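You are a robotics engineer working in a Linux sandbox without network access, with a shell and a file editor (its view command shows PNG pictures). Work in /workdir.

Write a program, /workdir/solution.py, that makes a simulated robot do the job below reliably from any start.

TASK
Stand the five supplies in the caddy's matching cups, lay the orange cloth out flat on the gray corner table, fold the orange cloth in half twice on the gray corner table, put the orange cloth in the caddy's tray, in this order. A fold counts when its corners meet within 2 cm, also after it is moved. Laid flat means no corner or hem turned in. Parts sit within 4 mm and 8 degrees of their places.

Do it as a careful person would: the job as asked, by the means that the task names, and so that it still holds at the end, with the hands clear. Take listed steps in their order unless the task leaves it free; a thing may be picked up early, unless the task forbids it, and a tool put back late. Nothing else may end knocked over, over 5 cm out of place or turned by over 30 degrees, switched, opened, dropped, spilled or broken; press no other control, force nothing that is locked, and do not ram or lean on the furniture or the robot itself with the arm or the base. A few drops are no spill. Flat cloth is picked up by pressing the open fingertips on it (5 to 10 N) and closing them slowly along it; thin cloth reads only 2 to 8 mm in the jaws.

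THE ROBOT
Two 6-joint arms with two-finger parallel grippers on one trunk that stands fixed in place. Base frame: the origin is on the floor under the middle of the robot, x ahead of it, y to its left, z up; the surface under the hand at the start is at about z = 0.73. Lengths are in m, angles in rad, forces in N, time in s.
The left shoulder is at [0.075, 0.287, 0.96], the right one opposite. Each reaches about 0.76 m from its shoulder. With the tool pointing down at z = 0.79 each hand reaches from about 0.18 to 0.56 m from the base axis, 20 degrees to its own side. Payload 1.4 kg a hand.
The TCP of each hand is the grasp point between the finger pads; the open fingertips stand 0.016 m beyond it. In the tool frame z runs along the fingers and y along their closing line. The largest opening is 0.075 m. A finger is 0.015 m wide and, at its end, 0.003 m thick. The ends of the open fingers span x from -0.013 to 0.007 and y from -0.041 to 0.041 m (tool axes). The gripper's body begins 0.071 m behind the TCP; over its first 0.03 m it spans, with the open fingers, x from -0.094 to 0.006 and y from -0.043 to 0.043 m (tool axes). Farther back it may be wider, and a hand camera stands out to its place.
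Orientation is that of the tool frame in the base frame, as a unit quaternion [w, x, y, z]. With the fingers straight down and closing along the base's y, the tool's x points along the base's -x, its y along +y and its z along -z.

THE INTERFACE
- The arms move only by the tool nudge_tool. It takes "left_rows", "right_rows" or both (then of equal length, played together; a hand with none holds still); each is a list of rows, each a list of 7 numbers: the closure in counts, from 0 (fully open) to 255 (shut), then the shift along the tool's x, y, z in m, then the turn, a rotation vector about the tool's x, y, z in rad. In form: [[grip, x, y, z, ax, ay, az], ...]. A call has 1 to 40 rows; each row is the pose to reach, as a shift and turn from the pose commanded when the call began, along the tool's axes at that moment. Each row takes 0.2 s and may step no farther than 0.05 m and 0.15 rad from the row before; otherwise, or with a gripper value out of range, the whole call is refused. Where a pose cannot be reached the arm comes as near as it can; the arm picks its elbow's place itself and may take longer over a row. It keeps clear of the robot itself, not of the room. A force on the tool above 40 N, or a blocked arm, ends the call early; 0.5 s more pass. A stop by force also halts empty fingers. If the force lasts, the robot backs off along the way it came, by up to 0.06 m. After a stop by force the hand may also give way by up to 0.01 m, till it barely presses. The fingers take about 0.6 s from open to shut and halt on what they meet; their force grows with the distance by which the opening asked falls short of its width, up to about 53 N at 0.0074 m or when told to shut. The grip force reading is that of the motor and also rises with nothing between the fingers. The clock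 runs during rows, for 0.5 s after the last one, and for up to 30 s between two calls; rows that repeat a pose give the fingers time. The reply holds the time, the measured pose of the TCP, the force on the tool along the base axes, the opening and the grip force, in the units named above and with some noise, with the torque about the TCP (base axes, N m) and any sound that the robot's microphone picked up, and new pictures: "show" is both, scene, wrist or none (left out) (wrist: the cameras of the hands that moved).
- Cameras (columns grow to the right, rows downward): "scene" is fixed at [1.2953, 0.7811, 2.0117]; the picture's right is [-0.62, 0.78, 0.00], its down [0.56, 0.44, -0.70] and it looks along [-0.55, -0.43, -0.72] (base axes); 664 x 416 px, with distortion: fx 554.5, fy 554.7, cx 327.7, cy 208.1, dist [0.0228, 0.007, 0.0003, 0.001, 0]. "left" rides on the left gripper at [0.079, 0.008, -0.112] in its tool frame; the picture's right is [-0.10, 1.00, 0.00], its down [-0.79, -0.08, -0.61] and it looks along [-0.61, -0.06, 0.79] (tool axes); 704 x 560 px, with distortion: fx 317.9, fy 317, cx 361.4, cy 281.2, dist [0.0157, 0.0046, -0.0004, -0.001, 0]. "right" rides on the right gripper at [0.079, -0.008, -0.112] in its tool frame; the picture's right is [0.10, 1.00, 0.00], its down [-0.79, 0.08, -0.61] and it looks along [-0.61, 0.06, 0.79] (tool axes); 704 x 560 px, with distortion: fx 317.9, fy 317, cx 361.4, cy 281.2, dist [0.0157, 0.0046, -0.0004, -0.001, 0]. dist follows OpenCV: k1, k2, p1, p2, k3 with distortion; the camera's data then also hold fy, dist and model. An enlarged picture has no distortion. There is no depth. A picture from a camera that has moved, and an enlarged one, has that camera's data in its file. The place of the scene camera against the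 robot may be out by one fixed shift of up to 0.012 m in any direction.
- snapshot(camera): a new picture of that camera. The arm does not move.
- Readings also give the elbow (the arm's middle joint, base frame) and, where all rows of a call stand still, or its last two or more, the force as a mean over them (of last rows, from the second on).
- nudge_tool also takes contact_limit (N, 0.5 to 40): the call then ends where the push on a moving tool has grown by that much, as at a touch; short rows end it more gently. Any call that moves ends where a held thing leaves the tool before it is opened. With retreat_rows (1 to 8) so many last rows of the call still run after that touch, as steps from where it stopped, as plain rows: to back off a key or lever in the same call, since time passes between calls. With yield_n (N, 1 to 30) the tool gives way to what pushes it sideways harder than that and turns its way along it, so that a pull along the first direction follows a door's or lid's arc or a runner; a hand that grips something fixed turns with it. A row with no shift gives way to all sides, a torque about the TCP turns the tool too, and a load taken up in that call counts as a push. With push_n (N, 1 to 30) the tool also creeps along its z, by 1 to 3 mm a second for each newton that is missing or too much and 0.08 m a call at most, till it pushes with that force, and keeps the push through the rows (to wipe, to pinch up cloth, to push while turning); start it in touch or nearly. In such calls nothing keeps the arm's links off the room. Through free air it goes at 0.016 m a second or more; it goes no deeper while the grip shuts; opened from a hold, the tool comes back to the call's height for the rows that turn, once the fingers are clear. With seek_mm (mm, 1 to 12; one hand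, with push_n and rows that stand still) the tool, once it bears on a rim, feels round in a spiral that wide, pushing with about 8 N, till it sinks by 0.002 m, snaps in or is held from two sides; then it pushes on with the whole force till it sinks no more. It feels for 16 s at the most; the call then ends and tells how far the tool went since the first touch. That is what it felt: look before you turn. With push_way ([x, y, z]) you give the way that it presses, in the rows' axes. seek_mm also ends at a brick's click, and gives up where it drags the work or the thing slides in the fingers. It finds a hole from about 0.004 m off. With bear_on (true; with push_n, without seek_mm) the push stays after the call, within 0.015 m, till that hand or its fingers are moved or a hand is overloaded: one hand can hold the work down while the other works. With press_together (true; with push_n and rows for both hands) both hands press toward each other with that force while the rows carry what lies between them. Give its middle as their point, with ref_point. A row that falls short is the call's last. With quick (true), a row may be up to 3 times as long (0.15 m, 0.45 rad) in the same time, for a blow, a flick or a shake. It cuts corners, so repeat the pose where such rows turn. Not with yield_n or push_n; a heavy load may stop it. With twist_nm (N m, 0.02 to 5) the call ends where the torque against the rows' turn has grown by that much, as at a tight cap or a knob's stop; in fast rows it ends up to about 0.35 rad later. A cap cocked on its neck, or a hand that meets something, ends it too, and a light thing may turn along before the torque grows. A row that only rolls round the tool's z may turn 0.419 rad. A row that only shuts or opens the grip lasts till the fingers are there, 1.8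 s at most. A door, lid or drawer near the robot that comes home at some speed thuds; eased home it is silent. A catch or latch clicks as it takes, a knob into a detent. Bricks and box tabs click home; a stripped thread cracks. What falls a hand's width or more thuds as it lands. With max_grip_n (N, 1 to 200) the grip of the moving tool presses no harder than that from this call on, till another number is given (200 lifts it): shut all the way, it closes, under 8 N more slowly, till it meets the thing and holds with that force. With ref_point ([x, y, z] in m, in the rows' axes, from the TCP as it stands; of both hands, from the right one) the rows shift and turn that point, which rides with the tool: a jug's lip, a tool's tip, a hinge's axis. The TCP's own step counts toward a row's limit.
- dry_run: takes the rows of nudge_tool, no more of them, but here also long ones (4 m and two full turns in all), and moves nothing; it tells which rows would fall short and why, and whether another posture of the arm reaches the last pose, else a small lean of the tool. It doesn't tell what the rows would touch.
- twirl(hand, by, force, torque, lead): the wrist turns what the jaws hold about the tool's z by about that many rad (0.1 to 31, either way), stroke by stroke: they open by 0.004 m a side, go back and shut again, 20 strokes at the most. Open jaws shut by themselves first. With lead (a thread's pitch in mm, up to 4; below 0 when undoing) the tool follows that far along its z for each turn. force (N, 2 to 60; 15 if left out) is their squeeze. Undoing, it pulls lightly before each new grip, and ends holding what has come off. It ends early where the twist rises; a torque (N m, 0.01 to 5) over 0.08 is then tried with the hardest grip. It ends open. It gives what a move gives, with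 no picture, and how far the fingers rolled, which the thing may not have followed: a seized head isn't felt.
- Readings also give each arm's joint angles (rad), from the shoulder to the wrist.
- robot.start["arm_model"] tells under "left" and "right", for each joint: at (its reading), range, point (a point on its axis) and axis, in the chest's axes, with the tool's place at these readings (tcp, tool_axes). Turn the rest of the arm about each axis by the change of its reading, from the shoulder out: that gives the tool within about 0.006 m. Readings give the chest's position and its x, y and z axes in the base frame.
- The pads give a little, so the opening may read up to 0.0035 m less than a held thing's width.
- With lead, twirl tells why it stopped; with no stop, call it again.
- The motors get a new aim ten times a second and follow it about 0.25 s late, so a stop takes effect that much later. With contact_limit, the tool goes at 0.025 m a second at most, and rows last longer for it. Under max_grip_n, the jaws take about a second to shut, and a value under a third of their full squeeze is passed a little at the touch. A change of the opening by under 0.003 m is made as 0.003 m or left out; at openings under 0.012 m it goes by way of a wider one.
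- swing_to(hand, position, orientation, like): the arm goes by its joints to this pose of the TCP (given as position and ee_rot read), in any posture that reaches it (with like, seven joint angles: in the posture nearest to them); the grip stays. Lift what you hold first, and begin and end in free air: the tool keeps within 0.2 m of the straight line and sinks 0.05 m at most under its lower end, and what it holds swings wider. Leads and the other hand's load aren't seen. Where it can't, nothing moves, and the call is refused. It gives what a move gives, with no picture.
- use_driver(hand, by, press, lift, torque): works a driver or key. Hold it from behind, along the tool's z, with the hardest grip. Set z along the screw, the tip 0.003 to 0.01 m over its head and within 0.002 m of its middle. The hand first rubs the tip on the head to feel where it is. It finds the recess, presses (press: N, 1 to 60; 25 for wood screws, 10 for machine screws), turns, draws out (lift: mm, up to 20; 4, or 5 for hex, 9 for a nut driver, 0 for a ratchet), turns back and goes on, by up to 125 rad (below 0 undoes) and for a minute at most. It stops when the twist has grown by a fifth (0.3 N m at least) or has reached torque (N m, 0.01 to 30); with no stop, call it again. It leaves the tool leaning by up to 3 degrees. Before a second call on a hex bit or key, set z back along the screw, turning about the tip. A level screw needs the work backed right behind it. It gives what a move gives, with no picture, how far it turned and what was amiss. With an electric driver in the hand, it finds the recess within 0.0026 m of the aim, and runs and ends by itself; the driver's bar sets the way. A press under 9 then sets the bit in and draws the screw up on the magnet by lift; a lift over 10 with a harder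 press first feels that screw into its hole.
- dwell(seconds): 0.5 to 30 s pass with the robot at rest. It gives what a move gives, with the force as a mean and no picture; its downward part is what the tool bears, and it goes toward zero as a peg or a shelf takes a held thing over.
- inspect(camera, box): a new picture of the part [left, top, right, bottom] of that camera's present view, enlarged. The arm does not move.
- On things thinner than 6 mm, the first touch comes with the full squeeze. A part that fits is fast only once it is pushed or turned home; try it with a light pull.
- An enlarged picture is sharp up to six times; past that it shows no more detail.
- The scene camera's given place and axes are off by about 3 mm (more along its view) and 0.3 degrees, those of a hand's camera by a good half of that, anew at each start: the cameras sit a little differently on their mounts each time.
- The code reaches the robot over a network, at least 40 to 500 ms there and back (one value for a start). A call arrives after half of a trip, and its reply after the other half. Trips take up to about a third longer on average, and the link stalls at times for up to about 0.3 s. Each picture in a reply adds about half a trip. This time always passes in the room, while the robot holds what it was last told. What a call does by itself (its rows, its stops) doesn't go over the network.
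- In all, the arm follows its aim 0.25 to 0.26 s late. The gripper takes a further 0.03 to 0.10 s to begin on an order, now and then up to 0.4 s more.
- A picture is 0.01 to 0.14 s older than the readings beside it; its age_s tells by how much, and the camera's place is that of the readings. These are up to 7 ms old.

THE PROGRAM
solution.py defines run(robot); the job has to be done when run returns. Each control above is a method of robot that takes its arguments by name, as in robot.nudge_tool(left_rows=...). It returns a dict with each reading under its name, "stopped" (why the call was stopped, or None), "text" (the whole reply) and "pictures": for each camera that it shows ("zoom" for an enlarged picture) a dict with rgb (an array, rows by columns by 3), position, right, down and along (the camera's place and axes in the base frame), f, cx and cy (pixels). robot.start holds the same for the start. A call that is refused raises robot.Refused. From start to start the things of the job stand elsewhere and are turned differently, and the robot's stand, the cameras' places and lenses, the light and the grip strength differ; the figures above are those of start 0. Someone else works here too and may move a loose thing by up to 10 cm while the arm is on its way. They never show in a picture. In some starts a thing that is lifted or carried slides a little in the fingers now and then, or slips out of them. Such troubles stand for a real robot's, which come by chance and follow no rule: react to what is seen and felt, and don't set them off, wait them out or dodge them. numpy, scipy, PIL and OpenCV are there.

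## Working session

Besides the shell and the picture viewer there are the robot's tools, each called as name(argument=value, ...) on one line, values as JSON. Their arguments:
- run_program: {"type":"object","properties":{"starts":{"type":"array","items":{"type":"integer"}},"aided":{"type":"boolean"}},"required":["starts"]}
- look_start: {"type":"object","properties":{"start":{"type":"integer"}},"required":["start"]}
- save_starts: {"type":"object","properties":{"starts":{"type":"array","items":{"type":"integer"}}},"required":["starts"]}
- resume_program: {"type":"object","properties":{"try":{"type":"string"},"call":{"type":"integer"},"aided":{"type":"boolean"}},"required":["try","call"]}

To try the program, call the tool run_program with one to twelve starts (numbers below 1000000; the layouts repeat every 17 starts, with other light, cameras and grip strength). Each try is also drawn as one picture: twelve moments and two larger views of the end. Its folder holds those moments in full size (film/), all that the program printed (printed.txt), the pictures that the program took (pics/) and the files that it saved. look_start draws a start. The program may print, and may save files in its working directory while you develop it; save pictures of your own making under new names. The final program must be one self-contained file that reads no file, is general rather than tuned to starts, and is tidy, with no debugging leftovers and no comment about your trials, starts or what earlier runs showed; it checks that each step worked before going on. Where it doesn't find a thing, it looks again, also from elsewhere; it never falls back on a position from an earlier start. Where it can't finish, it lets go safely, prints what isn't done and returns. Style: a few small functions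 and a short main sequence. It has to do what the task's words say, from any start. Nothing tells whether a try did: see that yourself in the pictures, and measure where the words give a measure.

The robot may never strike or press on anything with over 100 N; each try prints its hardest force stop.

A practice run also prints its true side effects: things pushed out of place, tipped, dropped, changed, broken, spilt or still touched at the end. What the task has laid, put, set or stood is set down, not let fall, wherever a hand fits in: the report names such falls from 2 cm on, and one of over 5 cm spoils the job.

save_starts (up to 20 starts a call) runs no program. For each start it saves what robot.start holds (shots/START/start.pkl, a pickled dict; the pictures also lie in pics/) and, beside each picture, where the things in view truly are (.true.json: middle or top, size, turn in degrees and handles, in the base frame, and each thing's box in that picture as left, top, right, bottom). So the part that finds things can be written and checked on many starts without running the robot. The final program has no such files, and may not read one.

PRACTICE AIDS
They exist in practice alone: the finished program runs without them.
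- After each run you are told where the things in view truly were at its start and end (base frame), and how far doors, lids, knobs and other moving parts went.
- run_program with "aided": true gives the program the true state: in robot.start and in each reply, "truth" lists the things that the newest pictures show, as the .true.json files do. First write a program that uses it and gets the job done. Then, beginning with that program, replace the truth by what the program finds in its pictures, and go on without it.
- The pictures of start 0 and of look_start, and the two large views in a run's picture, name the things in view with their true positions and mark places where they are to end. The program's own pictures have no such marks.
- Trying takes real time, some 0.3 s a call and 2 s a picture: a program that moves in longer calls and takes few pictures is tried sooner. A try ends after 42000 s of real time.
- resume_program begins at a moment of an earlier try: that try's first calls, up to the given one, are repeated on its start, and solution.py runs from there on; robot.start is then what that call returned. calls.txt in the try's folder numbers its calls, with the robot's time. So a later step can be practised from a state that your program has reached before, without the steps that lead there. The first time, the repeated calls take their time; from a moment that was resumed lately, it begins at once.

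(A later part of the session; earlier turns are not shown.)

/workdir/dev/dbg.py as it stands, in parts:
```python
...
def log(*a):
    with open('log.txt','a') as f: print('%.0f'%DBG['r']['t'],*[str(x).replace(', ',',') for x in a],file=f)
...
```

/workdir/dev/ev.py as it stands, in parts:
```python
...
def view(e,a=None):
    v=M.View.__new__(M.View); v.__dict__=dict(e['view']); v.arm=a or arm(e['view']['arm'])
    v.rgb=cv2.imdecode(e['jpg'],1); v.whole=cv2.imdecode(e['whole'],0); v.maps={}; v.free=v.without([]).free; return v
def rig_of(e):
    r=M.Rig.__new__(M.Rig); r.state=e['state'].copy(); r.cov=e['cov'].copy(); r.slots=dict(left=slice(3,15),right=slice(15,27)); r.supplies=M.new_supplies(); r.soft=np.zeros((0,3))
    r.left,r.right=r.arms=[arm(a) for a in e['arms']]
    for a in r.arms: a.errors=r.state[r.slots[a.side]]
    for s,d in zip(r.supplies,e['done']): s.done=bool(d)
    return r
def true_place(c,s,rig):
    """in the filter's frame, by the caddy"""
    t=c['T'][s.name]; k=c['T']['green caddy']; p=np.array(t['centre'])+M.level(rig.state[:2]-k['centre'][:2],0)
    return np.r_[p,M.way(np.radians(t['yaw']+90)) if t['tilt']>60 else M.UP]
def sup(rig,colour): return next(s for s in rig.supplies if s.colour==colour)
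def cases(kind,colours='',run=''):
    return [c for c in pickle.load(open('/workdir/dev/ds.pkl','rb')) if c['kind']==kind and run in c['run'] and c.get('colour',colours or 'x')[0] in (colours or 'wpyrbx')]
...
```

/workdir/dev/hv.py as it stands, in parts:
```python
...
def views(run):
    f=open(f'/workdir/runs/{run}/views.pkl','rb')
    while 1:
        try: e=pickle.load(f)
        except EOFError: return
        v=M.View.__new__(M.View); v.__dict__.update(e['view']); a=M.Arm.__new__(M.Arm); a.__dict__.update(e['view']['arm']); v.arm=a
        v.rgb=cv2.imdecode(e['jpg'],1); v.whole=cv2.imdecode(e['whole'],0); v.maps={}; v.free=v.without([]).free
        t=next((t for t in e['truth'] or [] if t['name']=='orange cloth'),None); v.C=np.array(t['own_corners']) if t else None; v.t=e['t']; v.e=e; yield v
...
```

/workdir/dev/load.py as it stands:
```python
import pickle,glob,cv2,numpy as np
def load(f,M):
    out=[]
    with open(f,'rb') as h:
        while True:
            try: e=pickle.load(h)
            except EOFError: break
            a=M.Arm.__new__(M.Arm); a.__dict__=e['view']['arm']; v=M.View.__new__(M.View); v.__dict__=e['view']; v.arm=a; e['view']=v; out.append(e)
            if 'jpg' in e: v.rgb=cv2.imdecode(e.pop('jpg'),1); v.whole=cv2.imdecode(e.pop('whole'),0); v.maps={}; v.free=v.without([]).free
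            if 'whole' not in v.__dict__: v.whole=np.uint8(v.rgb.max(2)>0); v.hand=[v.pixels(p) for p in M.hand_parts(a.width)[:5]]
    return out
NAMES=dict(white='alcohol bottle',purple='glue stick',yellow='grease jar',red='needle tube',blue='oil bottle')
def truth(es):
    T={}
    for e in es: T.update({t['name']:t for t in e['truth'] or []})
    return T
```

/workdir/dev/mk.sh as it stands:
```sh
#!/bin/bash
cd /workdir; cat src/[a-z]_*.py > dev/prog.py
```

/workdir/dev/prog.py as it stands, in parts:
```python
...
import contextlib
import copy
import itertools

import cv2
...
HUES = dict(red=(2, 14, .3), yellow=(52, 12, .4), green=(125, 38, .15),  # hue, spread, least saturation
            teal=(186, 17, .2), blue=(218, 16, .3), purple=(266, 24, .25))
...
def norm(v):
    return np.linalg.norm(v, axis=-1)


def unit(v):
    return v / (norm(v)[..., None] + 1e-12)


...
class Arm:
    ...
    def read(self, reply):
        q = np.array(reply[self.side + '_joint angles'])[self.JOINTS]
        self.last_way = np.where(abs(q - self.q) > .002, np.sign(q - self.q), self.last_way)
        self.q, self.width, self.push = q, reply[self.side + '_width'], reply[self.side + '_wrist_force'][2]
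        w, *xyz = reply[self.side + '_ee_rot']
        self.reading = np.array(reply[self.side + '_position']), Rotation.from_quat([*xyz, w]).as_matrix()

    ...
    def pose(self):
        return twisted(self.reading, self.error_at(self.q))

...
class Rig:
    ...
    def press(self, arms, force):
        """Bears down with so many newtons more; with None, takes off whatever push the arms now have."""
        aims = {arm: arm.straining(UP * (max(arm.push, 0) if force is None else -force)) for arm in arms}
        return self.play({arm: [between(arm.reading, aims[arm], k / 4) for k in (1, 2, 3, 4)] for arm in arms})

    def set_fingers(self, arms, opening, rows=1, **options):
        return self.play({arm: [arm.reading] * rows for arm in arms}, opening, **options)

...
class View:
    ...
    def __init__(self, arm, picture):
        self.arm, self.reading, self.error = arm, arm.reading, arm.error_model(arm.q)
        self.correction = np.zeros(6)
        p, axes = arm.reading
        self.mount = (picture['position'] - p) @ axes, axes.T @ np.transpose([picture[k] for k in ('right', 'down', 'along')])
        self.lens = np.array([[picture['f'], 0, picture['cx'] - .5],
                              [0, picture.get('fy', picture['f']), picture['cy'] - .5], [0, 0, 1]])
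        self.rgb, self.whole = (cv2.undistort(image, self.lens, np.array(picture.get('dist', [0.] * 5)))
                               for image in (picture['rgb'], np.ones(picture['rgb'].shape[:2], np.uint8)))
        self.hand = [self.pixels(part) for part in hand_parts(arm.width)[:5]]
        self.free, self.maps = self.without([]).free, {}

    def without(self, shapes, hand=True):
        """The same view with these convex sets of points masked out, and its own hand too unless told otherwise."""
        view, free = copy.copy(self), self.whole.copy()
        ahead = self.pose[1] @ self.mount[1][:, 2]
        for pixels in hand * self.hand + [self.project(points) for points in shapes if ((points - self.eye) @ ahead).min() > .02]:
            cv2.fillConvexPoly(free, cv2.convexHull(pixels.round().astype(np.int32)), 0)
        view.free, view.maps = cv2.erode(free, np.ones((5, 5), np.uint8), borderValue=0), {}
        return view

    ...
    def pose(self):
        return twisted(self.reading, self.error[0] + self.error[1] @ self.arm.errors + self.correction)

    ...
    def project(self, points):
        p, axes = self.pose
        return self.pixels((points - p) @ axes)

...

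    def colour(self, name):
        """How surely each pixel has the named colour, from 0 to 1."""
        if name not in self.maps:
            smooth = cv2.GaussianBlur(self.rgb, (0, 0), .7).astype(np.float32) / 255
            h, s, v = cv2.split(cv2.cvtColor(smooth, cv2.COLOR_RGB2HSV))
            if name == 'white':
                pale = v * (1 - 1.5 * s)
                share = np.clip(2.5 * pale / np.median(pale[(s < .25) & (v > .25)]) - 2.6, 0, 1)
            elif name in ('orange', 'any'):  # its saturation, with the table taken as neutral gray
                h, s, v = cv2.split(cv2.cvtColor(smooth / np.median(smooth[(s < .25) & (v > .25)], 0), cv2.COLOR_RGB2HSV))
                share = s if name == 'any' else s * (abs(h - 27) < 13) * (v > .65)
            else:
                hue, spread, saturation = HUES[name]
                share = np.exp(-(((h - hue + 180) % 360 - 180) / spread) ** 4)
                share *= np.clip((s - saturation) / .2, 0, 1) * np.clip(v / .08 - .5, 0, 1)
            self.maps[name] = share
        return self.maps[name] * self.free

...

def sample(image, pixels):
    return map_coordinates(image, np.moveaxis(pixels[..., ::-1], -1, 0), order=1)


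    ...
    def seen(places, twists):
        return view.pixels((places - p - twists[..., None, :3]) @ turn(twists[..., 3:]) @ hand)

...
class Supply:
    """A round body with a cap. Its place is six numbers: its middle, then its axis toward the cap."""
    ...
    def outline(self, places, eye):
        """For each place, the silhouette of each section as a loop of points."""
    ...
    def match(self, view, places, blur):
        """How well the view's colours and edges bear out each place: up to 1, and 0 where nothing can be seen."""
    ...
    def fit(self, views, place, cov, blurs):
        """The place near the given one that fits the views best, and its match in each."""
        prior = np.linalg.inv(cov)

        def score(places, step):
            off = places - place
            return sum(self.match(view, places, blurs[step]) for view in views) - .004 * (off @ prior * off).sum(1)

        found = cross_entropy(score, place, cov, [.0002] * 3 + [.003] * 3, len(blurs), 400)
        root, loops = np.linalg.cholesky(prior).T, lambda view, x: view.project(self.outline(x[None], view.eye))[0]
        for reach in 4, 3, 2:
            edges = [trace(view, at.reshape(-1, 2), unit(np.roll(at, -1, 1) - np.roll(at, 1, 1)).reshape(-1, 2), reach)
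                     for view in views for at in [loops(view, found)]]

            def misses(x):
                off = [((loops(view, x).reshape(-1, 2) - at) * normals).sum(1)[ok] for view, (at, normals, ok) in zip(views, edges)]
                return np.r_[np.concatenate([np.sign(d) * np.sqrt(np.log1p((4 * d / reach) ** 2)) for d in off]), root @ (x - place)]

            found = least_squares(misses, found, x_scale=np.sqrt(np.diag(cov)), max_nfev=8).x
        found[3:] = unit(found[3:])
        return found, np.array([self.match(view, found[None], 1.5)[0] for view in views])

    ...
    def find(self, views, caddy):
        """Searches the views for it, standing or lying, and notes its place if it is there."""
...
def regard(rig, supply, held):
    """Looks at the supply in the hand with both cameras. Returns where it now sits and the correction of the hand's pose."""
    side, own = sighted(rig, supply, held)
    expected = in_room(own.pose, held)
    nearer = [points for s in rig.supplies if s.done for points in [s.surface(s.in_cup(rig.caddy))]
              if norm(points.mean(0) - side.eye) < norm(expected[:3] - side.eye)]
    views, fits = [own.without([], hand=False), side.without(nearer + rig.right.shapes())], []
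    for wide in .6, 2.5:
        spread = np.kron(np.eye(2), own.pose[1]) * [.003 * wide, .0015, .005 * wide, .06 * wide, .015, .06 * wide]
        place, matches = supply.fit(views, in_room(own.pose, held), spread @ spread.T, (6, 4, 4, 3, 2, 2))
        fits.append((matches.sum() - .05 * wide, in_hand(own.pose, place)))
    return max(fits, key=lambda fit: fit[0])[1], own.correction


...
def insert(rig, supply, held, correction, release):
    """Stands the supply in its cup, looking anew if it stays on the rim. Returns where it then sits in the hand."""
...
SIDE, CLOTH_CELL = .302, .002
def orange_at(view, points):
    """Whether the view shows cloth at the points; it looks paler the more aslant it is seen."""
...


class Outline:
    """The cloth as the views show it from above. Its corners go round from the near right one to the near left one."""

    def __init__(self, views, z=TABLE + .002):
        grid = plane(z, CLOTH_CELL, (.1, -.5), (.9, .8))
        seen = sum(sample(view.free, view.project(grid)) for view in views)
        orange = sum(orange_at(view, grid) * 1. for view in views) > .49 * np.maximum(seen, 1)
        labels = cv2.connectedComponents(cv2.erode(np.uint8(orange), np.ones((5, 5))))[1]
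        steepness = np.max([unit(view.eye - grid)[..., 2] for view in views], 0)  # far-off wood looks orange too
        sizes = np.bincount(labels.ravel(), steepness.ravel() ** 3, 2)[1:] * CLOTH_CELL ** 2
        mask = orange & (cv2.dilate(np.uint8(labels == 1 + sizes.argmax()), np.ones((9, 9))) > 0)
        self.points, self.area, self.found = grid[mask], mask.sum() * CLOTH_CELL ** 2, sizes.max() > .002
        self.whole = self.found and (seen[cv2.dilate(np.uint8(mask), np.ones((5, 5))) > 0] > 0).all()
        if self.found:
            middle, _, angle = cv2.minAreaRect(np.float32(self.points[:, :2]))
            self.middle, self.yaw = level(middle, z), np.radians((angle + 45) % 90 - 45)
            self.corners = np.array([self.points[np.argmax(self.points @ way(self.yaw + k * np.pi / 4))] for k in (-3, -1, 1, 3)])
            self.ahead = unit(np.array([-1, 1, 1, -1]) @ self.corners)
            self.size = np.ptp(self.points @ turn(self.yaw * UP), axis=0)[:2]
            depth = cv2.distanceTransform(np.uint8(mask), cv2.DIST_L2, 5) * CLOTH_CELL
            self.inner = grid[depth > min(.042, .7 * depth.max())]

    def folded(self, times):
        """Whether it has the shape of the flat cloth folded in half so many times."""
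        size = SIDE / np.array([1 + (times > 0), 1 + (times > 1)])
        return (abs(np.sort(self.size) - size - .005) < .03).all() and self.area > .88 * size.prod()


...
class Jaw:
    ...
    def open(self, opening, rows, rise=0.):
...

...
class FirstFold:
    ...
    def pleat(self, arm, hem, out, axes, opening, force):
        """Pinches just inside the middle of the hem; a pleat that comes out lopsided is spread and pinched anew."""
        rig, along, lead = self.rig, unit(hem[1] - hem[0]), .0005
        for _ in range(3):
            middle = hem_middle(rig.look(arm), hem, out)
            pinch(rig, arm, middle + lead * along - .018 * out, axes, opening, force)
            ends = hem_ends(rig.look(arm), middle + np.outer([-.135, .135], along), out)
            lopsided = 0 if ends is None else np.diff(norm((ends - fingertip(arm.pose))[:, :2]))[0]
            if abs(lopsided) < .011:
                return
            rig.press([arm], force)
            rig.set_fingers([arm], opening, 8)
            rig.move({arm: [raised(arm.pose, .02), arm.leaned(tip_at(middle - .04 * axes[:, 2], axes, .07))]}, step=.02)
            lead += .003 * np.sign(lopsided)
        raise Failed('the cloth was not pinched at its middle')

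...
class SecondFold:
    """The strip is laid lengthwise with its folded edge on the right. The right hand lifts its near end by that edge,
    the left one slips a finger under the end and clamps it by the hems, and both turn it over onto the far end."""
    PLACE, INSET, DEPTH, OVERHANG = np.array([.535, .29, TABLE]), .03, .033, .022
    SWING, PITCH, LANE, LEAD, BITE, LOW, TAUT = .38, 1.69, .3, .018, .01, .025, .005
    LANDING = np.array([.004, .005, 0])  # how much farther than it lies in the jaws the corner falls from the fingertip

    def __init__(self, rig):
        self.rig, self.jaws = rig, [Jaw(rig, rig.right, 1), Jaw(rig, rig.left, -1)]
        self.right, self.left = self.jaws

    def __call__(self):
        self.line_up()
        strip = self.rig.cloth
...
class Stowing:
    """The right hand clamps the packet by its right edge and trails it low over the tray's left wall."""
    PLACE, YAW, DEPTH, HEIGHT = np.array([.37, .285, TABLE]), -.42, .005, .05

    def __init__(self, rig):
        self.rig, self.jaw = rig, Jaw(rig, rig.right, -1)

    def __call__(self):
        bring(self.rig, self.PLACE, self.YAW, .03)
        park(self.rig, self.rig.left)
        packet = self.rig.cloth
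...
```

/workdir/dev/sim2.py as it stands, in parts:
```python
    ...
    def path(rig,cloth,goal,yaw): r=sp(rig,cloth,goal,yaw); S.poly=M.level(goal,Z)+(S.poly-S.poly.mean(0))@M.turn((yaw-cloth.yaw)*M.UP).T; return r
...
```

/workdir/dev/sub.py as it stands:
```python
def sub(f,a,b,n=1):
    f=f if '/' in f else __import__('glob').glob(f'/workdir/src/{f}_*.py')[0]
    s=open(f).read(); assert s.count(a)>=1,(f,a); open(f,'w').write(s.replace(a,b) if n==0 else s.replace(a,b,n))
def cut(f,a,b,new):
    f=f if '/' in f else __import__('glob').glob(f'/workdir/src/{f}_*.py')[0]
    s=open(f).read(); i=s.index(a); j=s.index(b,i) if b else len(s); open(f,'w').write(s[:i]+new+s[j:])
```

```bash
cd /workdir; cat dev/ev.py dev/y9.py dev/y10.py dev/ds.py; ls -la dev/*.pkl; cat dev/sim2.py
```

```text
"""python dev/ev.py kinds colours [run filter]"""
import sys; sys.path.insert(0,'/workdir/dev')
import prog as M, numpy as np, pickle, cv2, time, copy
from load import NAMES
np.set_printoptions(suppress=True,precision=2,linewidth=200)
mm=lambda v:np.round(np.array(v)*1e3).astype(int).tolist()
def arm(d): a=M.Arm.__new__(M.Arm); a.__dict__=dict(d); return a
def view(e,a=None):
    v=M.View.__new__(M.View); v.__dict__=dict(e['view']); v.arm=a or arm(e['view']['arm'])
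    v.rgb=cv2.imdecode(e['jpg'],1); v.whole=cv2.imdecode(e['whole'],0); v.maps={}; v.free=v.without([]).free; return v
def rig_of(e):
    r=M.Rig.__new__(M.Rig); r.state=e['state'].copy(); r.cov=e['cov'].copy(); r.slots=dict(left=slice(3,15),right=slice(15,27)); r.supplies=M.new_supplies(); r.soft=np.zeros((0,3))
    r.left,r.right=r.arms=[arm(a) for a in e['arms']]
    for a in r.arms: a.errors=r.state[r.slots[a.side]]
    for s,d in zip(r.supplies,e['done']): s.done=bool(d)
    return r
def true_place(c,s,rig):
    """in the filter's frame, by the caddy"""
    t=c['T'][s.name]; k=c['T']['green caddy']; p=np.array(t['centre'])+M.level(rig.state[:2]-k['centre'][:2],0)
    return np.r_[p,M.way(np.radians(t['yaw']+90)) if t['tilt']>60 else M.UP]
def sup(rig,colour): return next(s for s in rig.supplies if s.colour==colour)
def cases(kind,colours='',run=''):
    return [c for c in pickle.load(open('/workdir/dev/ds.pkl','rb')) if c['kind']==kind and run in c['run'] and c.get('colour',colours or 'x')[0] in (colours or 'wpyrbx')]
def held_of(c): a=np.radians(c['angle']); return np.r_[np.array(c['held'])*1e-3,-np.sin(a),0,-np.cos(a)]
def draw(v,s,place,r=85,label=''):
    k=300/(2*r); c=np.clip(v.project(place[None,:3])[0].astype(int),0,[703,559]); im=cv2.resize(cv2.copyMakeBorder(v.rgb,200,200,200,200,0)[c[1]+200-r:c[1]+200+r,c[0]+200-r:c[0]+200+r],(300,300),interpolation=cv2.INTER_CUBIC)
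    for p in v.project(s.outline(place[None],v.eye)).reshape(-1,2): cv2.circle(im,tuple(((p-c+r+.5)*k-.5).round().astype(int)),1,(255,0,255),-1)
    cv2.putText(im,label,(3,14),0,.5,(255,255,0)); return im
def sheet(tiles,n):
    while len(tiles)%n: tiles.append(tiles[0]*0)
    cv2.imwrite('/workdir/dev/s1.png',np.vstack([np.hstack(tiles[i:i+n]) for i in range(0,len(tiles),n)])[...,::-1])
def takes(colours,run=''):
    rng=np.random.default_rng(0); out={}
    for c in cases('take',colours,run):
        rig=rig_of(c['es'][0]); s=sup(rig,c['colour']); v=view(c['es'][0],rig.right); P=true_place(c,s,rig)
        if M.norm(v.eye-P[:3])>.3 or M.norm((v.pose[0]-P[:3])[:2])>.12 or not M.sample(v.free,v.project(P[None,:3]))[0] or 15<c['T'][s.name]['tilt']<60: continue
        p,m=s.checked([v],P+np.r_[rng.normal(0,.003,2),0,0,0,0]); away=P+np.r_[.06*M.way(rng.uniform(0,6.3)),0,0,0]; _,m0=s.checked([v],away)
        e=p[:3]-P[:3]; out.setdefault(s.colour,[]).append((round(m[0],2),round(m0[0],2),mm(M.norm(e)),int(np.degrees(np.arccos(np.clip(p[3:]@P[3:],-1,1)))),c['run'][3:]+':%d'%c['t']))
    for k,o in out.items(): print(k,len(o),'low',[(float(x[0]),x[4]) for x in sorted(o)[:4]],'neg',sorted(float(x[1]) for x in o)[-4:],'err',[x[2:] for x in o if x[2]>7 or x[3]>10])
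def regards(colours,run=''):
    out={}
    for c in cases('regard',colours,run):
        if c['held'] is None: continue
        rig=rig_of(c['es'][1]); s=sup(rig,c['colour'])
        if c['T'][s.name]['tilt']>45: continue
        vs=dict(left=view(c['es'][0],rig.left),right=view(c['es'][1],rig.right)); rig.look=lambda a:vs[a.side]
        held,cor=M.regard(rig,s,held_of(c)); place=M.in_room(M.twisted(rig.right.pose,cor),held)
        k=c['T']['green caddy']; C=(M.level(k['centre'],M.TABLE),M.turn(np.radians(k['yaw'])*M.UP)); e=place[:3]-s.in_cup(rig.caddy)[:3]-(c['T'][s.name]['centre']-s.in_cup(C)[:3])
        out.setdefault(s.colour,[]).append((*mm(e),int(round(np.degrees(np.arccos(place[5]))-c['T'][s.name]['tilt'])),c['run'][3:]+':%d'%c['t']))
    for k,o in out.items(): E=np.array([x[:4] for x in o]); print(k,len(o),'mean',E.mean(0),'sd',E.std(0),[x for x in o if max(map(abs,x[:4]))>3])
def surveys(colours,run=''):
    for c in cases('survey','',run):
        rig=rig_of(c['es'][-1]); vs=[view(e) for e in c['es'][:4]]; row=[]
        for col in c['want']:
            if col[0] not in colours: continue
            s=sup(rig,col); P=true_place(c,s,rig)
            if P[1]>-.3 and c['t']>100: continue
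            s.find(vs,rig.caddy); e=None if s.place is None else (mm(M.norm(s.place[:3]-P[:3])),int(np.degrees(np.arccos(np.clip(s.place[3:]@P[3:],-1,1)))))
            row.append(col[0]+('' if e and e[0]<12 and e[1]<12 else str(e)))
        if row: print(c['run'],int(c['t']),len(c['es']),*row,end=' | ',flush=True)
if __name__=='__main__':
    for k in sys.argv[1]:
        t=time.time(); dict(t=takes,r=regards,s=surveys)[k](*sys.argv[2:]); print('(%.0fs)'%(time.time()-t))
from ev import *
import functools
P={}
def layers(self,name,blur):
    if (name,blur) not in self.maps:
        share=self.colour(name)
        if name!='white':
            share=np.maximum(share,.8*self.colour('white')*cv2.dilate(share,np.ones((41,41),np.uint8)))
        if P.get('close') or P.get('neutral'):
            h,s,v=cv2.split(cv2.cvtColor(cv2.GaussianBlur(self.rgb,(0,0),.7).astype(np.float32)/255,cv2.COLOR_RGB2HSV)); neutral=np.clip((.3-s)/.12,0,1)*np.clip((v-.25)/.1,0,1)*self.free
            if name!='white' and P.get('close'): share=np.maximum(share,neutral*cv2.morphologyEx(self.colour(name),cv2.MORPH_CLOSE,np.ones((51,51),np.uint8)))
            if name=='white' and P.get('neutral'): share=(1-P['neutral'])*share+P['neutral']*neutral
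        rgb=np.float32(self.rgb)
        if P.get('gamma'): rgb=2*np.sqrt(rgb*130)
        self.maps[name,blur]=cv2.GaussianBlur(np.float32(np.dstack([rgb,share])),(0,0),.8*blur)
    return self.maps[name,blur]
def match(self,view,places,blur):
    layers=view.layers(self.colour,blur); loops=view.project(self.outline(places,view.eye))
    along=np.roll(loops,-1,2)-np.roll(loops,1,2); t=M.unit(along)*blur; out=t[...,::-1]*[-1,1]; core=(loops+loops.mean(2,keepdims=True))/2
    get=lambda image,at:cv2.remap(image,np.float32(at).reshape(len(places),-1,2),None,cv2.INTER_LINEAR)
    inner,outer,core,free=get(layers,loops-out),get(layers,loops+out),get(layers,core),get(view.free,loops)
    step=M.norm(inner[...,:3]-outer[...,:3]); c=P.get('c',25)
    tang=M.norm(get(layers,loops-t)[...,:3]-get(layers,loops+t)[...,:3]) if P.get('tang') else 0
    value=P.get('we',.45)*(step-tang)/(step+tang+c)+P.get('wd',.5)*(inner[...,3]-outer[...,3])+P.get('wc',.3)*core[...,3]-P.get('off',.25)
    weight=M.norm(along).reshape(len(places),-1)**P.get('pow',1)
    if P.get('vis'): return 2*(value*weight*free).sum(1)/((weight*free).sum(1)+P['vis']*weight.sum(1))
    return 2*(value*weight*free).sum(1)/weight.sum(1)
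M.View.layers=layers; M.Supply.match=match
def one(c,slip):
    rig=rig_of(c['es'][1]); rig.state[:]=c['state']; s=sup(rig,c['colour']); side,own=view(c['es'][0],rig.left),view(c['es'][1],rig.right); side.correction,own.correction=c['cor']
    M.sighted=lambda *a:(side,own); h=held_of(c)
    if slip:
        rng=np.random.default_rng(int(c['t'])); R=M.turn([0,rng.uniform(-.2,.2),0]); h=np.r_[R@h[:3],R@h[3:]]; h[:3]+=rng.uniform(0,.008)*h[3:]
    held,_=regard(rig,s,h,side,own); place=M.in_room(own.pose,held)
    return (*mm(place[:3]-c['true']),int(round(np.degrees(np.arccos(place[5]))-c['T'][s.name]['tilt'])))
def regard(rig,supply,held,side,own):
    expected=M.in_room(own.pose,held)
    nearer=[points for s in rig.supplies if s.done for points in [s.surface(s.in_cup(rig.caddy))] if M.norm(points.mean(0)-side.eye)<M.norm(expected[:3]-side.eye)]
    views,fits=[own.without([],hand=False),side.without(nearer+rig.right.shapes())],[]
    for wide in P.get('wides',(.6,2.5)):
        spread=np.kron(np.eye(2),own.pose[1])*[.003*wide,.0015,.005*wide,.06*wide,.015,.06*wide]
        place,matches=supply.fit(views,expected,spread@spread.T,P.get('blurs',(6,4,4,3,2,2))); fits.append((matches.sum()-P.get('pen',.05)*wide,M.in_hand(own.pose,place)))
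    return max(fits,key=lambda f:f[0])[1],0
def trial(cs,**p):
    P.clear(); P.update(p); t=time.time(); print(p)
    for slip in 0,1:
        R=[(one(c,slip),c['colour'][0]+c['run'][9:]+':%d'%c['t']) for c in cs]; E=np.array([r[0] for r in R]); bad=[f'{n}{list(e)}'.replace(' ','') for e,n in R if max(abs(e[0]),abs(e[1]),abs(e[2]-1),abs(e[3])/1.5)>4]
        print('  slip',slip,'rms',np.sqrt((E**2).mean(0)),len(bad),*bad[:9],flush=True)
if __name__=='__main__':
    cs=[c for c in pickle.load(open('/workdir/dev/ds_reg.pkl','rb')) if c['angle']>-30]; cs=[c for i,c in enumerate(cs) if c['colour']=='white' or c['colour']=='red' and not(c['t']>800) or i%3==0 and c['t']<700]
    print(len(cs))
    for a in sys.argv[1:]: trial(cs,**eval('dict(%s)'%a))
from y9 import *
import ev
allc=pickle.load(open('/workdir/dev/ds.pkl','rb')); ev.cases=lambda kind,colours='',run='':[c for c in allc if c['kind']==kind and c.get('colour',colours)[0] in colours and (c.get('colour')=='white' or c['t']<600)]
def tk(colours):
    rng=np.random.default_rng(0); out={}
    for c in ev.cases('take',colours):
        rig=rig_of(c['es'][0]); s=sup(rig,c['colour']); v=view(c['es'][0],rig.right); Q=true_place(c,s,rig)
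        if M.norm(v.eye-Q[:3])>.3 or M.norm((v.pose[0]-Q[:3])[:2])>.12 or not M.sample(v.free,v.project(Q[None,:3]))[0] or 15<c['T'][s.name]['tilt']<60: continue
        p,m=s.checked([v],Q+np.r_[rng.normal(0,.003,2),0,0,0,0]); side=np.cross(Q[3:],M.UP)*rng.choice([-1,1]) if Q[5]<.5 else M.way(rng.uniform(0,6.3)); _,m0=s.checked([v],Q+np.r_[.06*side,0,0,0])
        out.setdefault(s.colour,[]).append((round(float(m[0]),2),round(float(m0[0]),2),mm(M.norm(p[:3]-Q[:3])),int(np.degrees(np.arccos(np.clip(p[3:]@Q[3:],-1,1)))),c['run'][9:]+':%d'%c['t']))
    for k,o in out.items(): print('  ',k,len(o),'low',[(x[0],x[4]) for x in sorted(o)[:4]],'neg',sorted(x[1] for x in o)[-4:],'err %.1f'%np.mean([x[2] for x in o]),'flips',sum(x[3]>90 for x in o),[x[2:] for x in o if x[2]>9 or 10<x[3]<170])
if __name__=='__main__':
  for a in sys.argv[2:]:
    P.clear(); P.update(eval('dict(%s)'%a)); print(P); tk(sys.argv[1])
"""builds dev/ds.pkl: survey, take and regard cases with truth"""
import sys; sys.path.insert(0,'/workdir/dev')
import prog as M, numpy as np, re, pickle, glob, cv2, ast
from load import NAMES
def raw(f):
    out=[]
    with open(f,'rb') as h:
        while True:
            try: out.append(pickle.load(h))
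            except EOFError: return out
cases=[]
for d in sorted(sum([glob.glob(p) for p in sys.argv[2:]],[])):
    try: es=raw(d+'/views.pkl'); L=open(d+'/log.txt').read().split('\n')
    except Exception as e: L=[]
    es=[e for e in es if e['tag']=='look' and 'jpg' in e and 'arms' in e]
    if not es: continue
    T={}
    for e in es: T.update({t['name']:t for t in e['truth'] or []}); e['T']=dict(T)
    before=lambda t:max(j for j,e in enumerate(es) if e['t']<=t+.6); last=0; held=None
    for l in L:
        w=l.split()
        if len(w)<3: continue
        t=float(w[0])
        if w[1]=='survey':
            i=before(t); j=i
            while j>0 and es[j-1]['t']>last+.6 and es[j-1]['view']['arm']['side']=='right' and i-j<11: j-=1
            if last==0: j=[k for k,e in enumerate(es) if e['view']['arm']['side']=='right'][4]
            cases.append(dict(kind='survey',run=d[5:],t=t,es=es[j:i+1],T=es[i]['T'],want=re.findall(r"'(\w+)'",l)))
        if w[1]=='take':
            i=before(t); c=re.findall(r"'(\w+)'",l)[0]; m=re.search(r'\[.*\]',l); held=m and ast.literal_eval(m.group())
            cases.append(dict(kind='take',run=d[5:],t=t,es=[es[i]],T=es[i]['T'],colour=c,ok=bool(m)))
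        if w[1]=='regard':
            i=before(t); cases.append(dict(kind='regard',run=d[5:],t=t,es=es[i-1:i+1],T=es[i]['T'],colour=w[2],held=held,angle=float(w[4])))
        last=t
pickle.dump(cases,open(sys.argv[1],'wb'))
import collections; print(collections.Counter(c['kind'] for c in cases),collections.Counter(c['run'] for c in cases))
-rw-r--r-- 1 agent agent  1649308 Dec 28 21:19 dev/cal.pkl
-rw-r--r-- 1 agent agent 39580620 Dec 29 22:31 dev/cups.pkl
-rw-r--r-- 1 agent agent 54251919 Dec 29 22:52 dev/ds.pkl
-rw-r--r-- 1 agent agent 21713010 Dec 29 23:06 dev/ds_reg.pkl
-rw-r--r-- 1 agent agent   637585 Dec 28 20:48 dev/fit3.pkl
-rw-r--r-- 1 agent agent     2305 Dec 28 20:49 dev/free3.pkl
import sys; sys.path.insert(0,'/workdir/dev')
from sim import Sim
import os,numpy as np,importlib.util as I
from scipy.optimize import linprog
from scipy.spatial import ConvexHull
def depth(A,B):
    E=np.r_[ConvexHull(A).equations,ConvexHull(B).equations]; r=linprog([0,0,0,1],A_ub=np.c_[E[:,:3],-np.ones(len(E))],b_ub=-E[:,3],bounds=[(None,None)]*4); return 2*r.x[3]
def setup(k):
    os.makedirs(f'/tmp/sim_start{k}',exist_ok=True); os.chdir(f'/tmp/sim_start{k}'); os.system('rm -f *')
    sp=I.spec_from_file_location('sol','/workdir/solution.py'); M=I.module_from_spec(sp); sp.loader.exec_module(M); S=Sim(k,M); M.dump=lambda *a,**k:0; S.G=[]; Z=.732
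    def find(rig): g=S.T['green caddy']; rig.state[:3]=*g['centre'][:2],np.radians(g['yaw']); rig.set_fingers(rig.arms,0); M.park(rig,*rig.arms); S.rig=rig
    M.find_caddy=find; M.stand_supplies=M.skip_supplies; M.sight_caddy=lambda *a:True; M.Rig.press=lambda *a:None; M.truth=lambda:S.poly; M.cv2.imwrite=lambda *a:0
    def rect(mid,a,b,yaw=0): S.poly=M.level(mid,Z)+np.array([[-a,-b,0],[a,-b,0],[a,b,0],[-a,b,0]])/2@M.turn(yaw*M.UP).T
    sp=M.slide_path
    def path(rig,cloth,goal,yaw): r=sp(rig,cloth,goal,yaw); S.poly=M.level(goal,Z)+(S.poly-S.poly.mean(0))@M.turn((yaw-cloth.yaw)*M.UP).T; return r
    M.gap_before=lambda *a:.02; M.hem_ends=lambda v,e,o:e if v.arm.width<.01 else M._he(v,e,o); M.slide_path=path; A=M.around
    A(M.FirstFold,'lay',after=lambda r,s:rect(s.end+[.072,0,0],.15,.302))
    def scooped(r,jaw,nose,heading,depth,reach):
        S.poly-=(depth+.022)*M.way(heading)
    A(None,'scoop',after=scooped)
    A(M.SecondFold,'turn_over',lambda s:rect([.38,.245,0],.18,.155)); A(M.SecondFold,'let_go',after=lambda r,s:rect([.39,.24,0],.145,.16))
    A(M.Stowing,'let_go',lambda s:rect(s.rig.caddy[0]+s.rig.caddy[1]@M.TRAY,.16,.145,s.rig.state[2]))
    mv=M.Rig.move
    def m(rig,paths,*a,**kw):
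        r=mv(rig,paths,*a,**kw); a,b=[x.shapes() for x in rig.arms]
        if M.norm(rig.left.pose[0]-rig.right.pose[0])<.25: S.G.append((*min((round(1e3*depth(p,q)),i,j) for i,p in enumerate(a) for j,q in enumerate(b)),round(S.r["t"])))
        return r
    M.Rig.move=m; S.S=[]; pl=M.Rig.play
    def play(rig,tracks,*a,**kw):
        if all(s.done for s in rig.supplies):
            P=np.concatenate([s.surface(s.in_cup(rig.caddy)) for s in rig.supplies])
            for arm,track in tracks.items():
                room=M.Room(rig,arm.opening)
                for p,ax in track:
                    if M.norm(P-p).min()<.4:
                        loc=np.c_[(P-p)@ax,np.ones(len(P))].T; g=[(f@loc).max(0).min() for f in room.faces]; q=arm.solve((p,ax),margin=0); fa=1
                        if q is not None:
                            pts=arm.chain(q)[1]; fa=min(M.norm(P-x).min() for x in np.r_[np.linspace(pts[2],pts[3],8),np.linspace(pts[3],pts[4],4)])-.05
                        S.S.append((round(1e3*min(*g,fa)),int(np.argmin([*g,fa])),arm.side[0],round(S.r['t'])))
        return pl(rig,tracks,*a,**kw)
    M.Rig.play=play
    return M,S
if __name__=='__main__':
    for k in map(int,sys.argv[1:]):
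        M,S=setup(k); M.run(S); L=open('log.txt').read().split('\n')[:-1]
        print(k%17,round(S.r['t']),S.short[:2],[g for g in S.G if g[0]<8],[l for l in L if 'FAIL' in l or 'MOVE' in l],'slides',sum(' see ' in l for l in L),[l.split(']')[-1].strip() for l in L if 'laid' in l or 'scoop' in l],L[-4][4:],'supplies',sorted({x[3]:x for x in sorted(S.S)[::-1] if x[0]<25}.values())[:5],flush=True)
        if len(sys.argv)==2: print(*L,sep='\n')
```

```bash
cd /workdir; cp -r src dev/old/src039; cat > /tmp/e1.py <<'E'
import sys; sys.path.insert(0,'/workdir/dev')
from sub import *
sub('a','import copy\n','import copy\nimport functools\n')
sub('a',"self.free, self.maps = self.without([]).free, {}","self.free = self.without([]).free")
sub('a',"view.free, view.maps = cv2.erode(free, np.ones((5, 5), np.uint8), borderValue=0), {}","view.free = cv2.erode(free, np.ones((5, 5), np.uint8), borderValue=0)")
cut('a','    def colour(self, name):','def sample(','''    @functools.lru_cache(32)
    def colour(self, name):
        """How surely each pixel has the named colour, from 0 to 1."""
        smooth = cv2.GaussianBlur(self.rgb, (0, 0), .7).astype(np.float32) / 255
        h, s, v = cv2.split(cv2.cvtColor(smooth, cv2.COLOR_RGB2HSV))
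        if name == 'white':
            pale = v * (1 - 1.5 * s)
            share = np.clip(2.5 * pale / np.median(pale[(s < .25) & (v > .25)]) - 2.6, 0, 1)
        elif name == 'gray':
            share = np.clip((.3 - s) / .12, 0, 1) * np.clip((v - .25) / .1, 0, 1)
        elif name in ('orange', 'any'):  # its saturation, with the table taken as neutral gray
            h, s, v = cv2.split(cv2.cvtColor(smooth / np.median(smooth[(s < .25) & (v > .25)], 0), cv2.COLOR_RGB2HSV))
            share = s if name == 'any' else s * (abs(h - 27) < 13) * (v > .65)
        else:
            hue, spread, saturation = HUES[name]
            share = np.exp(-(((h - hue + 180) % 360 - 180) / spread) ** 4)
            share *= np.clip((s - saturation) / .2, 0, 1) * np.clip(v / .08 - .5, 0, 1)
        return share * self.free

    @functools.lru_cache(8)
    def layers(self, name, blur):
        """Red, green, blue and the share of the named colour, blurred. A white label counts too, and so does shaded white."""
        share = self.colour(name)
        if name == 'white':
            share = .6 * share + .4 * self.colour('gray')
        else:
            share = np.maximum(share, .8 * self.colour('white') * cv2.dilate(share, np.ones((41, 41), np.uint8)))
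        return cv2.GaussianBlur(np.float32(np.dstack([self.rgb, share])), (0, 0), .8 * blur)


''')
cut('b','    def match(','        found = cross_entropy','''    def match(self, view, places, blur, inside=True):
        """How well the view's edges, and the colour inside them, bear out each place: up to 1, and 0 where nothing can be seen."""
        layers = view.layers(self.colour, blur)
        loops = view.project(self.outline(places, view.eye))
        out = unit(np.roll(loops, -1, 2) - np.roll(loops, 1, 2))[..., ::-1] * [-1, 1] * blur
        core = (loops + loops.mean(2, keepdims=True)) / 2
        inner, outer, core, free = (cv2.remap(image, np.float32(at).reshape(len(places), -1, 2), None, cv2.INTER_LINEAR) for image, at in
                                    ((layers, loops - out), (layers, loops + out), (layers, core), (view.free, loops)))
        step = norm(inner[..., :3] - outer[..., :3])
        value = .45 * step / (step + 25) + .5 * (inner[..., 3] - outer[..., 3]) + inside * (.3 * core[..., 3] - .25)
        return 2 * (value * free).mean(1) / (free.mean(1) + .1)

    def fit(self, views, place, cov, blurs, inside=True):
        """The place near the given one that fits the views best, and its match in each."""
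        prior = np.linalg.inv(cov)

        def score(places, step):
            off = places - place
            return sum(self.match(view, places, blurs[step], inside) for view in views) - .004 * (off @ prior * off).sum(1)

''')
sub('b',"self.match(view, found[None], 1.5)[0]","self.match(view, found[None], 1.5, inside)[0]")
sub('d',"(6, 4, 4, 3, 2, 2))","(6, 4, 4, 3, 2, 2), inside=False)")
sub('e',"""        labels = cv2.connectedComponents(cv2.erode(np.uint8(orange), np.ones((5, 5))))[1]
""","""        labels = cv2.connectedComponents(np.uint8(depth_in(cv2.morphologyEx(np.uint8(orange), cv2.MORPH_CLOSE, np.ones((3, 3)))) > .022))[1]
""")
sub('e',"mask = orange & (cv2.dilate(np.uint8(labels == 1 + sizes.argmax()), np.ones((9, 9))) > 0)","mask = orange & (depth_in(labels != 1 + sizes.argmax()) < .042)")
sub('e',"sizes.max() > .002","sizes.max() > .001")
sub('e',"depth = cv2.distanceTransform(np.uint8(mask), cv2.DIST_L2, 5) * CLOTH_CELL","depth = depth_in(mask)")
sub('e',"class Outline:",'''def depth_in(mask):
    return cv2.distanceTransform(np.uint8(mask), cv2.DIST_L2, 5) * CLOTH_CELL


class Outline:''')
sub('g',"""            rig.set_fingers([arm], opening, 8)
""","""            rig.set_fingers([arm], opening, 8)
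            rig.press([arm], -force)
""")
sub('g',"LANDING = np.array([.004, .005, 0])","LANDING = np.array([.002, .01, 0])")
sub('g',".38, 1.69, .3, .018, .01, .025, .005",".38, 1.69, .3, .018, .008, .025, .006")
sub('g',"-.42, .005, .05","-.42, .004, .05")
E
python /tmp/e1.py; cp dev/prog.py dev/prog_old.py; sh dev/mk.sh
cat > dev/y14.py <<'E'
import sys,glob,re; sys.path.insert(0,'/workdir/dev')
from hv import *
import prog_old as O
mm=lambda v:np.round(np.array(v)*1e3).astype(int).tolist()
for d in sorted(glob.glob('runs/03[89]_start*')):
    run=d[5:]
    try: L=open(d+'/log.txt').read()
    except: continue
    ts=[float(t) for t in re.findall(r'(\d+) see ',L)]; V=[v for v in views(run) if v.arm.side=='left' and any(-.6<t-v.t<13 for t in ts)]; out=[]
    for t in ts:
        vs=[v for v in V if -.6<t-v.t<13 and v.pose[0][2]>.9]
        if not vs: continue
        a,b=O.Outline(vs),M.Outline(vs)
        if not b.found or a.whole!=b.whole or abs(a.size-b.size).max()>.005 or abs(a.middle-b.middle).max()>.003: out.append((int(t),len(vs),bool(a.whole),mm(a.size),bool(b.whole),b.found and mm(b.size)))
    print(run,len(ts),*out,flush=True)
E
python dev/y14.py
```

```text
038_start0 8 (54, 2, True, [318, 304], True, [324, 320])
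038_start108 7 (53, 2, True, [311, 310], True, [315, 325])
038_start126 7
038_start144 7
038_start162 7
038_start18 7 (58, 2, True, [319, 312], True, [336, 312])
038_start180 7
038_start198 7
038_start36 7 (54, 3, True, [314, 316], True, [314, 322])
038_start54 7
038_start72 7
038_start90 7
039_start224 0
039_start242 2 (467, 2, True, [471, 311], True, [333, 311])
039_start261 8 (494, 2, True, [313, 310], True, [318, 325])
039_start279 0
039_start298 4 (1356, 2, True, [318, 306], True, [325, 310])
039_start306 7 (574, 2, True, [374, 306], True, [326, 321])
039_start331 8
039_start350 7
039_start370 8 (497, 2, True, [315, 323], True, [322, 331]) (655, 2, True, [311, 165], True, [310, 169])
039_start388 7
039_start407 7
```

```bash
cd /workdir; python dev/ev.py t wpyrb
```

```text
blue 23 low [(0.65, '_start224:653'), (0.7, '_start407:126'), (0.75, '_start370:426'), (0.76, '_start25:359')] neg [0.42, 0.49, 0.52, 1.04] err [(4, 177, '_start25:283'), (4, 174, '_start25:319'), (3, 178, '_start224:547'), (2, 177, '_start224:593'), (9, 0, '_start306:112'), (5, 179, '_start331:429'), (4, 175, '_start331:475'), (8, 1, '_start331:530'), (5, 177, '_start370:337'), (2, 177, '_start370:378'), (10, 1, '_start388:112')]
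yellow 25 low [(0.71, '_start224:1446'), (0.81, '_start298:152'), (0.88, '_start298:1127'), (0.93, '_start388:177')] neg [-0.06, 0.01, 0.07, 0.08] err [(9, 1, '_start25:94'), (9, 0, '_start306:179'), (10, 1, '_start331:126'), (8, 0, '_start407:196')]
red 20 low [(0.81, '_start331:823'), (0.92, '_start331:1041'), (0.98, '_start331:1007'), (0.98, '_start331:636')] neg [-0.02, -0.01, 0.01, 0.14] err []
white 29 low [(0.5, '_start407:351'), (0.6, '_start407:399'), (0.7, '_start261:423'), (0.71, '_start298:330')] neg [0.39, 0.41, 0.43, 0.71] err [(7, 179, '_start4:281'), (5, 179, '_start4:260'), (0, 179, '_start4:297'), (8, 178, '_start242:326'), (3, 177, '_start242:368'), (2, 179, '_start261:332'), (5, 177, '_start261:372'), (7, 178, '_start306:370'), (5, 177, '_start306:415'), (8, 1, '_start407:399')]
purple 23 low [(0.66, '_start298:606'), (0.67, '_start407:509'), (0.73, '_start331:721'), (0.74, '_start331:883')] neg [-0.08, -0.06, -0.02, 0.01] err [(17, 0, '_start298:606'), (9, 1, '_start306:298'), (8, 0, '_start407:456')]
(58s)
```

```bash
cd /workdir; cat > /tmp/e2.py <<'E'
import sys; sys.path.insert(0,'/workdir/dev')
from sub import *
cut('e',"        seen = sum(sample(view.free","        self.points, self.area",'''        steepness = np.array([unit(view.eye - grid)[..., 2] ** 3 for view in views])  # seen aslant, wood looks orange too
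        seen = np.array([sample(view.free, view.project(grid)) for view in views])
        orange = (steepness * (2 * np.array([orange_at(view, grid) for view in views]) - 1. * seen)).sum(0) > 0
        labels = cv2.connectedComponents(np.uint8(depth_in(orange) > .016))[1]
        sizes = np.bincount(labels.ravel(), steepness.max(0).ravel(), 2)[1:] * CLOTH_CELL ** 2
        mask = orange & (depth_in(labels != 1 + sizes.argmax()) < .028)
''')
sub('e',"(seen[cv2.dilate(np.uint8(mask), np.ones((5, 5))) > 0] > 0).all()","seen.any(0)[depth_in(~mask) < .005].all()")
E
python /tmp/e2.py; sh dev/mk.sh; python dev/y14.py
cat > dev/y15.py <<'E'
from ev import *
fit=M.Supply.fit; LOG=[]
def f(self,*a,**k): r=fit(self,*a,**k); LOG.append(r); return r
M.Supply.fit=f
for c in cases('survey',''):
    rig=rig_of(c['es'][-1]); vs=[view(e) for e in c['es'][:6]]; row=[]
    for col in c['want']:
        if col[0] not in sys.argv[1] or col!='white' and c['t']>600: continue
        s=sup(rig,col); P=true_place(c,s,rig)
        for n in range(2,len(vs)+1,2):
            LOG.clear(); s.place=None; s.find(vs[:n],rig.caddy); p,m=max(LOG[:2],key=lambda f:f[1].sum()); e=mm(M.norm(p[:3]-P[:3])); top=np.sort(m)[::-1][:2]
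            row.append(f"{col[0]}{n}:"+('ok' if e<15 else f'BAD{e}{mm(p[:2])}')+'(%d,%d)'%tuple(top*100))
            if e<15 and top[1]>.6: break
    if row: print(c['run'][9:],int(c['t']),*row,end=' | ',flush=True)
E
time python dev/y15.py w
```

```text
038_start0 8 (186, 2, True, [306, 167], True, [305, 155]) (321, 2, True, [168, 155], True, [167, 150])
038_start108 7
038_start126 7 (367, 2, True, [167, 158], True, [164, 149])
038_start144 7 (53, 2, True, [314, 312], True, [321, 303])
038_start162 7 (180, 2, True, [304, 166], True, [301, 154])
038_start18 7 (58, 2, True, [319, 312], True, [316, 305]) (148, 2, True, [158, 313], True, [157, 304]) (176, 2, True, [309, 166], True, [306, 156]) (200, 2, True, [312, 168], True, [313, 153]) (327, 2, True, [169, 163], True, [167, 148])
038_start180 7 (179, 2, True, [309, 163], True, [305, 155]) (333, 2, True, [171, 154], True, [154, 150])
038_start198 7 (138, 2, True, [155, 315], True, [154, 308]) (186, 2, True, [314, 165], True, [313, 159]) (300, 2, True, [165, 156], True, [164, 147])
038_start36 7 (54, 3, True, [314, 316], True, [316, 308]) (73, 2, True, [315, 314], True, [318, 307]) (131, 2, True, [161, 317], True, [159, 303]) (156, 2, True, [310, 170], True, [310, 162]) (178, 2, True, [318, 175], True, [316, 163]) (295, 2, True, [168, 161], True, [166, 144])
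038_start54 7 (185, 2, True, [314, 167], True, [314, 159]) (300, 2, True, [166, 154], True, [162, 151])
038_start72 7 (64, 2, True, [324, 315], True, [320, 306]) (164, 2, True, [157, 311], True, [155, 305]) (193, 2, True, [310, 162], True, [304, 160]) (346, 2, True, [167, 167], True, [164, 160])
038_start90 7
039_start224 0
039_start242 2 (467, 2, True, [471, 311], True, [324, 306]) (493, 2, True, [249, 327], True, [261, 301])
039_start261 8
039_start279 0
039_start298 4 (1482, 2, True, [309, 165], True, [307, 156])
039_start306 7 (574, 2, True, [374, 306], True, [321, 301]) (602, 2, True, [312, 305], True, [303, 306]) (683, 2, True, [155, 312], True, [155, 304]) (712, 2, True, [307, 167], True, [306, 155]) (737, 2, True, [307, 165], True, [308, 154]) (880, 2, True, [165, 158], True, [165, 150])
039_start331 8 (1094, 2, True, [314, 312], True, [321, 304]) (1256, 2, True, [311, 165], True, [310, 160]) (1409, 2, True, [172, 157], True, [169, 151]) (1444, 2, True, [168, 158], True, [169, 149])
039_start350 7 (541, 2, True, [311, 309], True, [306, 310]) (645, 2, True, [308, 310], True, [307, 303]) (743, 2, True, [309, 312], True, [306, 302]) (768, 2, True, [308, 314], True, [305, 305]) (847, 3, True, [306, 304], True, [292, 296])
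039_start370 8 (497, 2, True, [315, 323], True, [314, 309]) (629, 2, True, [307, 166], True, [306, 157]) (655, 2, True, [311, 165], True, [309, 158]) (798, 2, True, [169, 160], True, [169, 151]) (828, 2, True, [166, 157], True, [167, 149])
039_start388 7 (544, 2, True, [161, 314], True, [158, 306]) (605, 2, True, [315, 169], True, [313, 161]) (759, 2, True, [172, 158], True, [167, 146])
039_start407 7 (689, 2, True, [157, 312], True, [157, 307]) (751, 2, True, [309, 164], True, [308, 159]) (915, 2, True, [166, 161], True, [164, 150])
1 83 w2:ok(76,47) w4:ok(87,66) | 1 508 w2:BAD263[634, 143](33,0) w4:BAD246[638, 122](29,14) w6:BAD245[624, 128](28,20) | 4 72 w2:ok(66,59) w4:ok(71,67) | 25 75 w2:ok(92,80) | 4 74 w2:ok(68,59) w4:ok(70,64) | 224 84 w2:ok(89,66) | 242 74 w2:ok(68,62) | 261 72 w2:ok(94,57) w4:ok(95,95) | 279 72 w2:ok(93,69) | 298 71 w2:ok(82,54) w4:ok(58,57) | 298 584 w2:BAD213[563, 148](44,16) w4:BAD498[716, 395](55,46) w6:BAD503[717, 401](64,54) | 298 715 w2:BAD507[512, 488](34,14) w4:BAD510[532, 488](32,28) w6:BAD170[561, 96](57,51) | 298 785 w2:BAD54[469, -27](51,12) w4:BAD506[532, 483](30,27) w6:BAD196[575, 117](56,50) | 298 849 w2:BAD503[515, 484](37,16) w4:BAD518[558, 490](33,30) w6:BAD182[566, 107](57,51) | 298 911 w2:BAD503[511, 484](37,14) w4:BAD499[690, 414](43,41) w6:BAD177[566, 101](54,51) | 298 974 w2:BAD512[547, 486](34,17) w4:BAD525[579, 491](44,29) w6:BAD187[568, 112](58,51) | 298 1039 w2:BAD506[515, 486](36,16) w4:BAD514[553, 487](31,28) w6:BAD179[563, 106](58,50) | 298 1101 w2:BAD509[530, 487](39,12) w4:BAD504[719, 403](52,50) w6:BAD179[558, 112](54,53) | 298 1277 w2:BAD224[578, 139](45,11) | 306 73 w2:ok(72,69) | 331 80 w2:ok(90,58) w4:ok(94,90) | 331 148 w2:ok(95,21) | 350 78 w2:ok(70,63) | 370 70 w2:ok(77,74) | 388 79 w2:ok(98,71) | 407 83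 w2:BAD828[682, 332](57,0) w4:ok(81,67) | 407 384 w2:ok(87,62) | 407 434 w2:BAD835[682, 341](56,0) w4:BAD840[683, 346](56,56) | 
real	2m8.265s
user	2m8.212s
sys	0m0.504s
```

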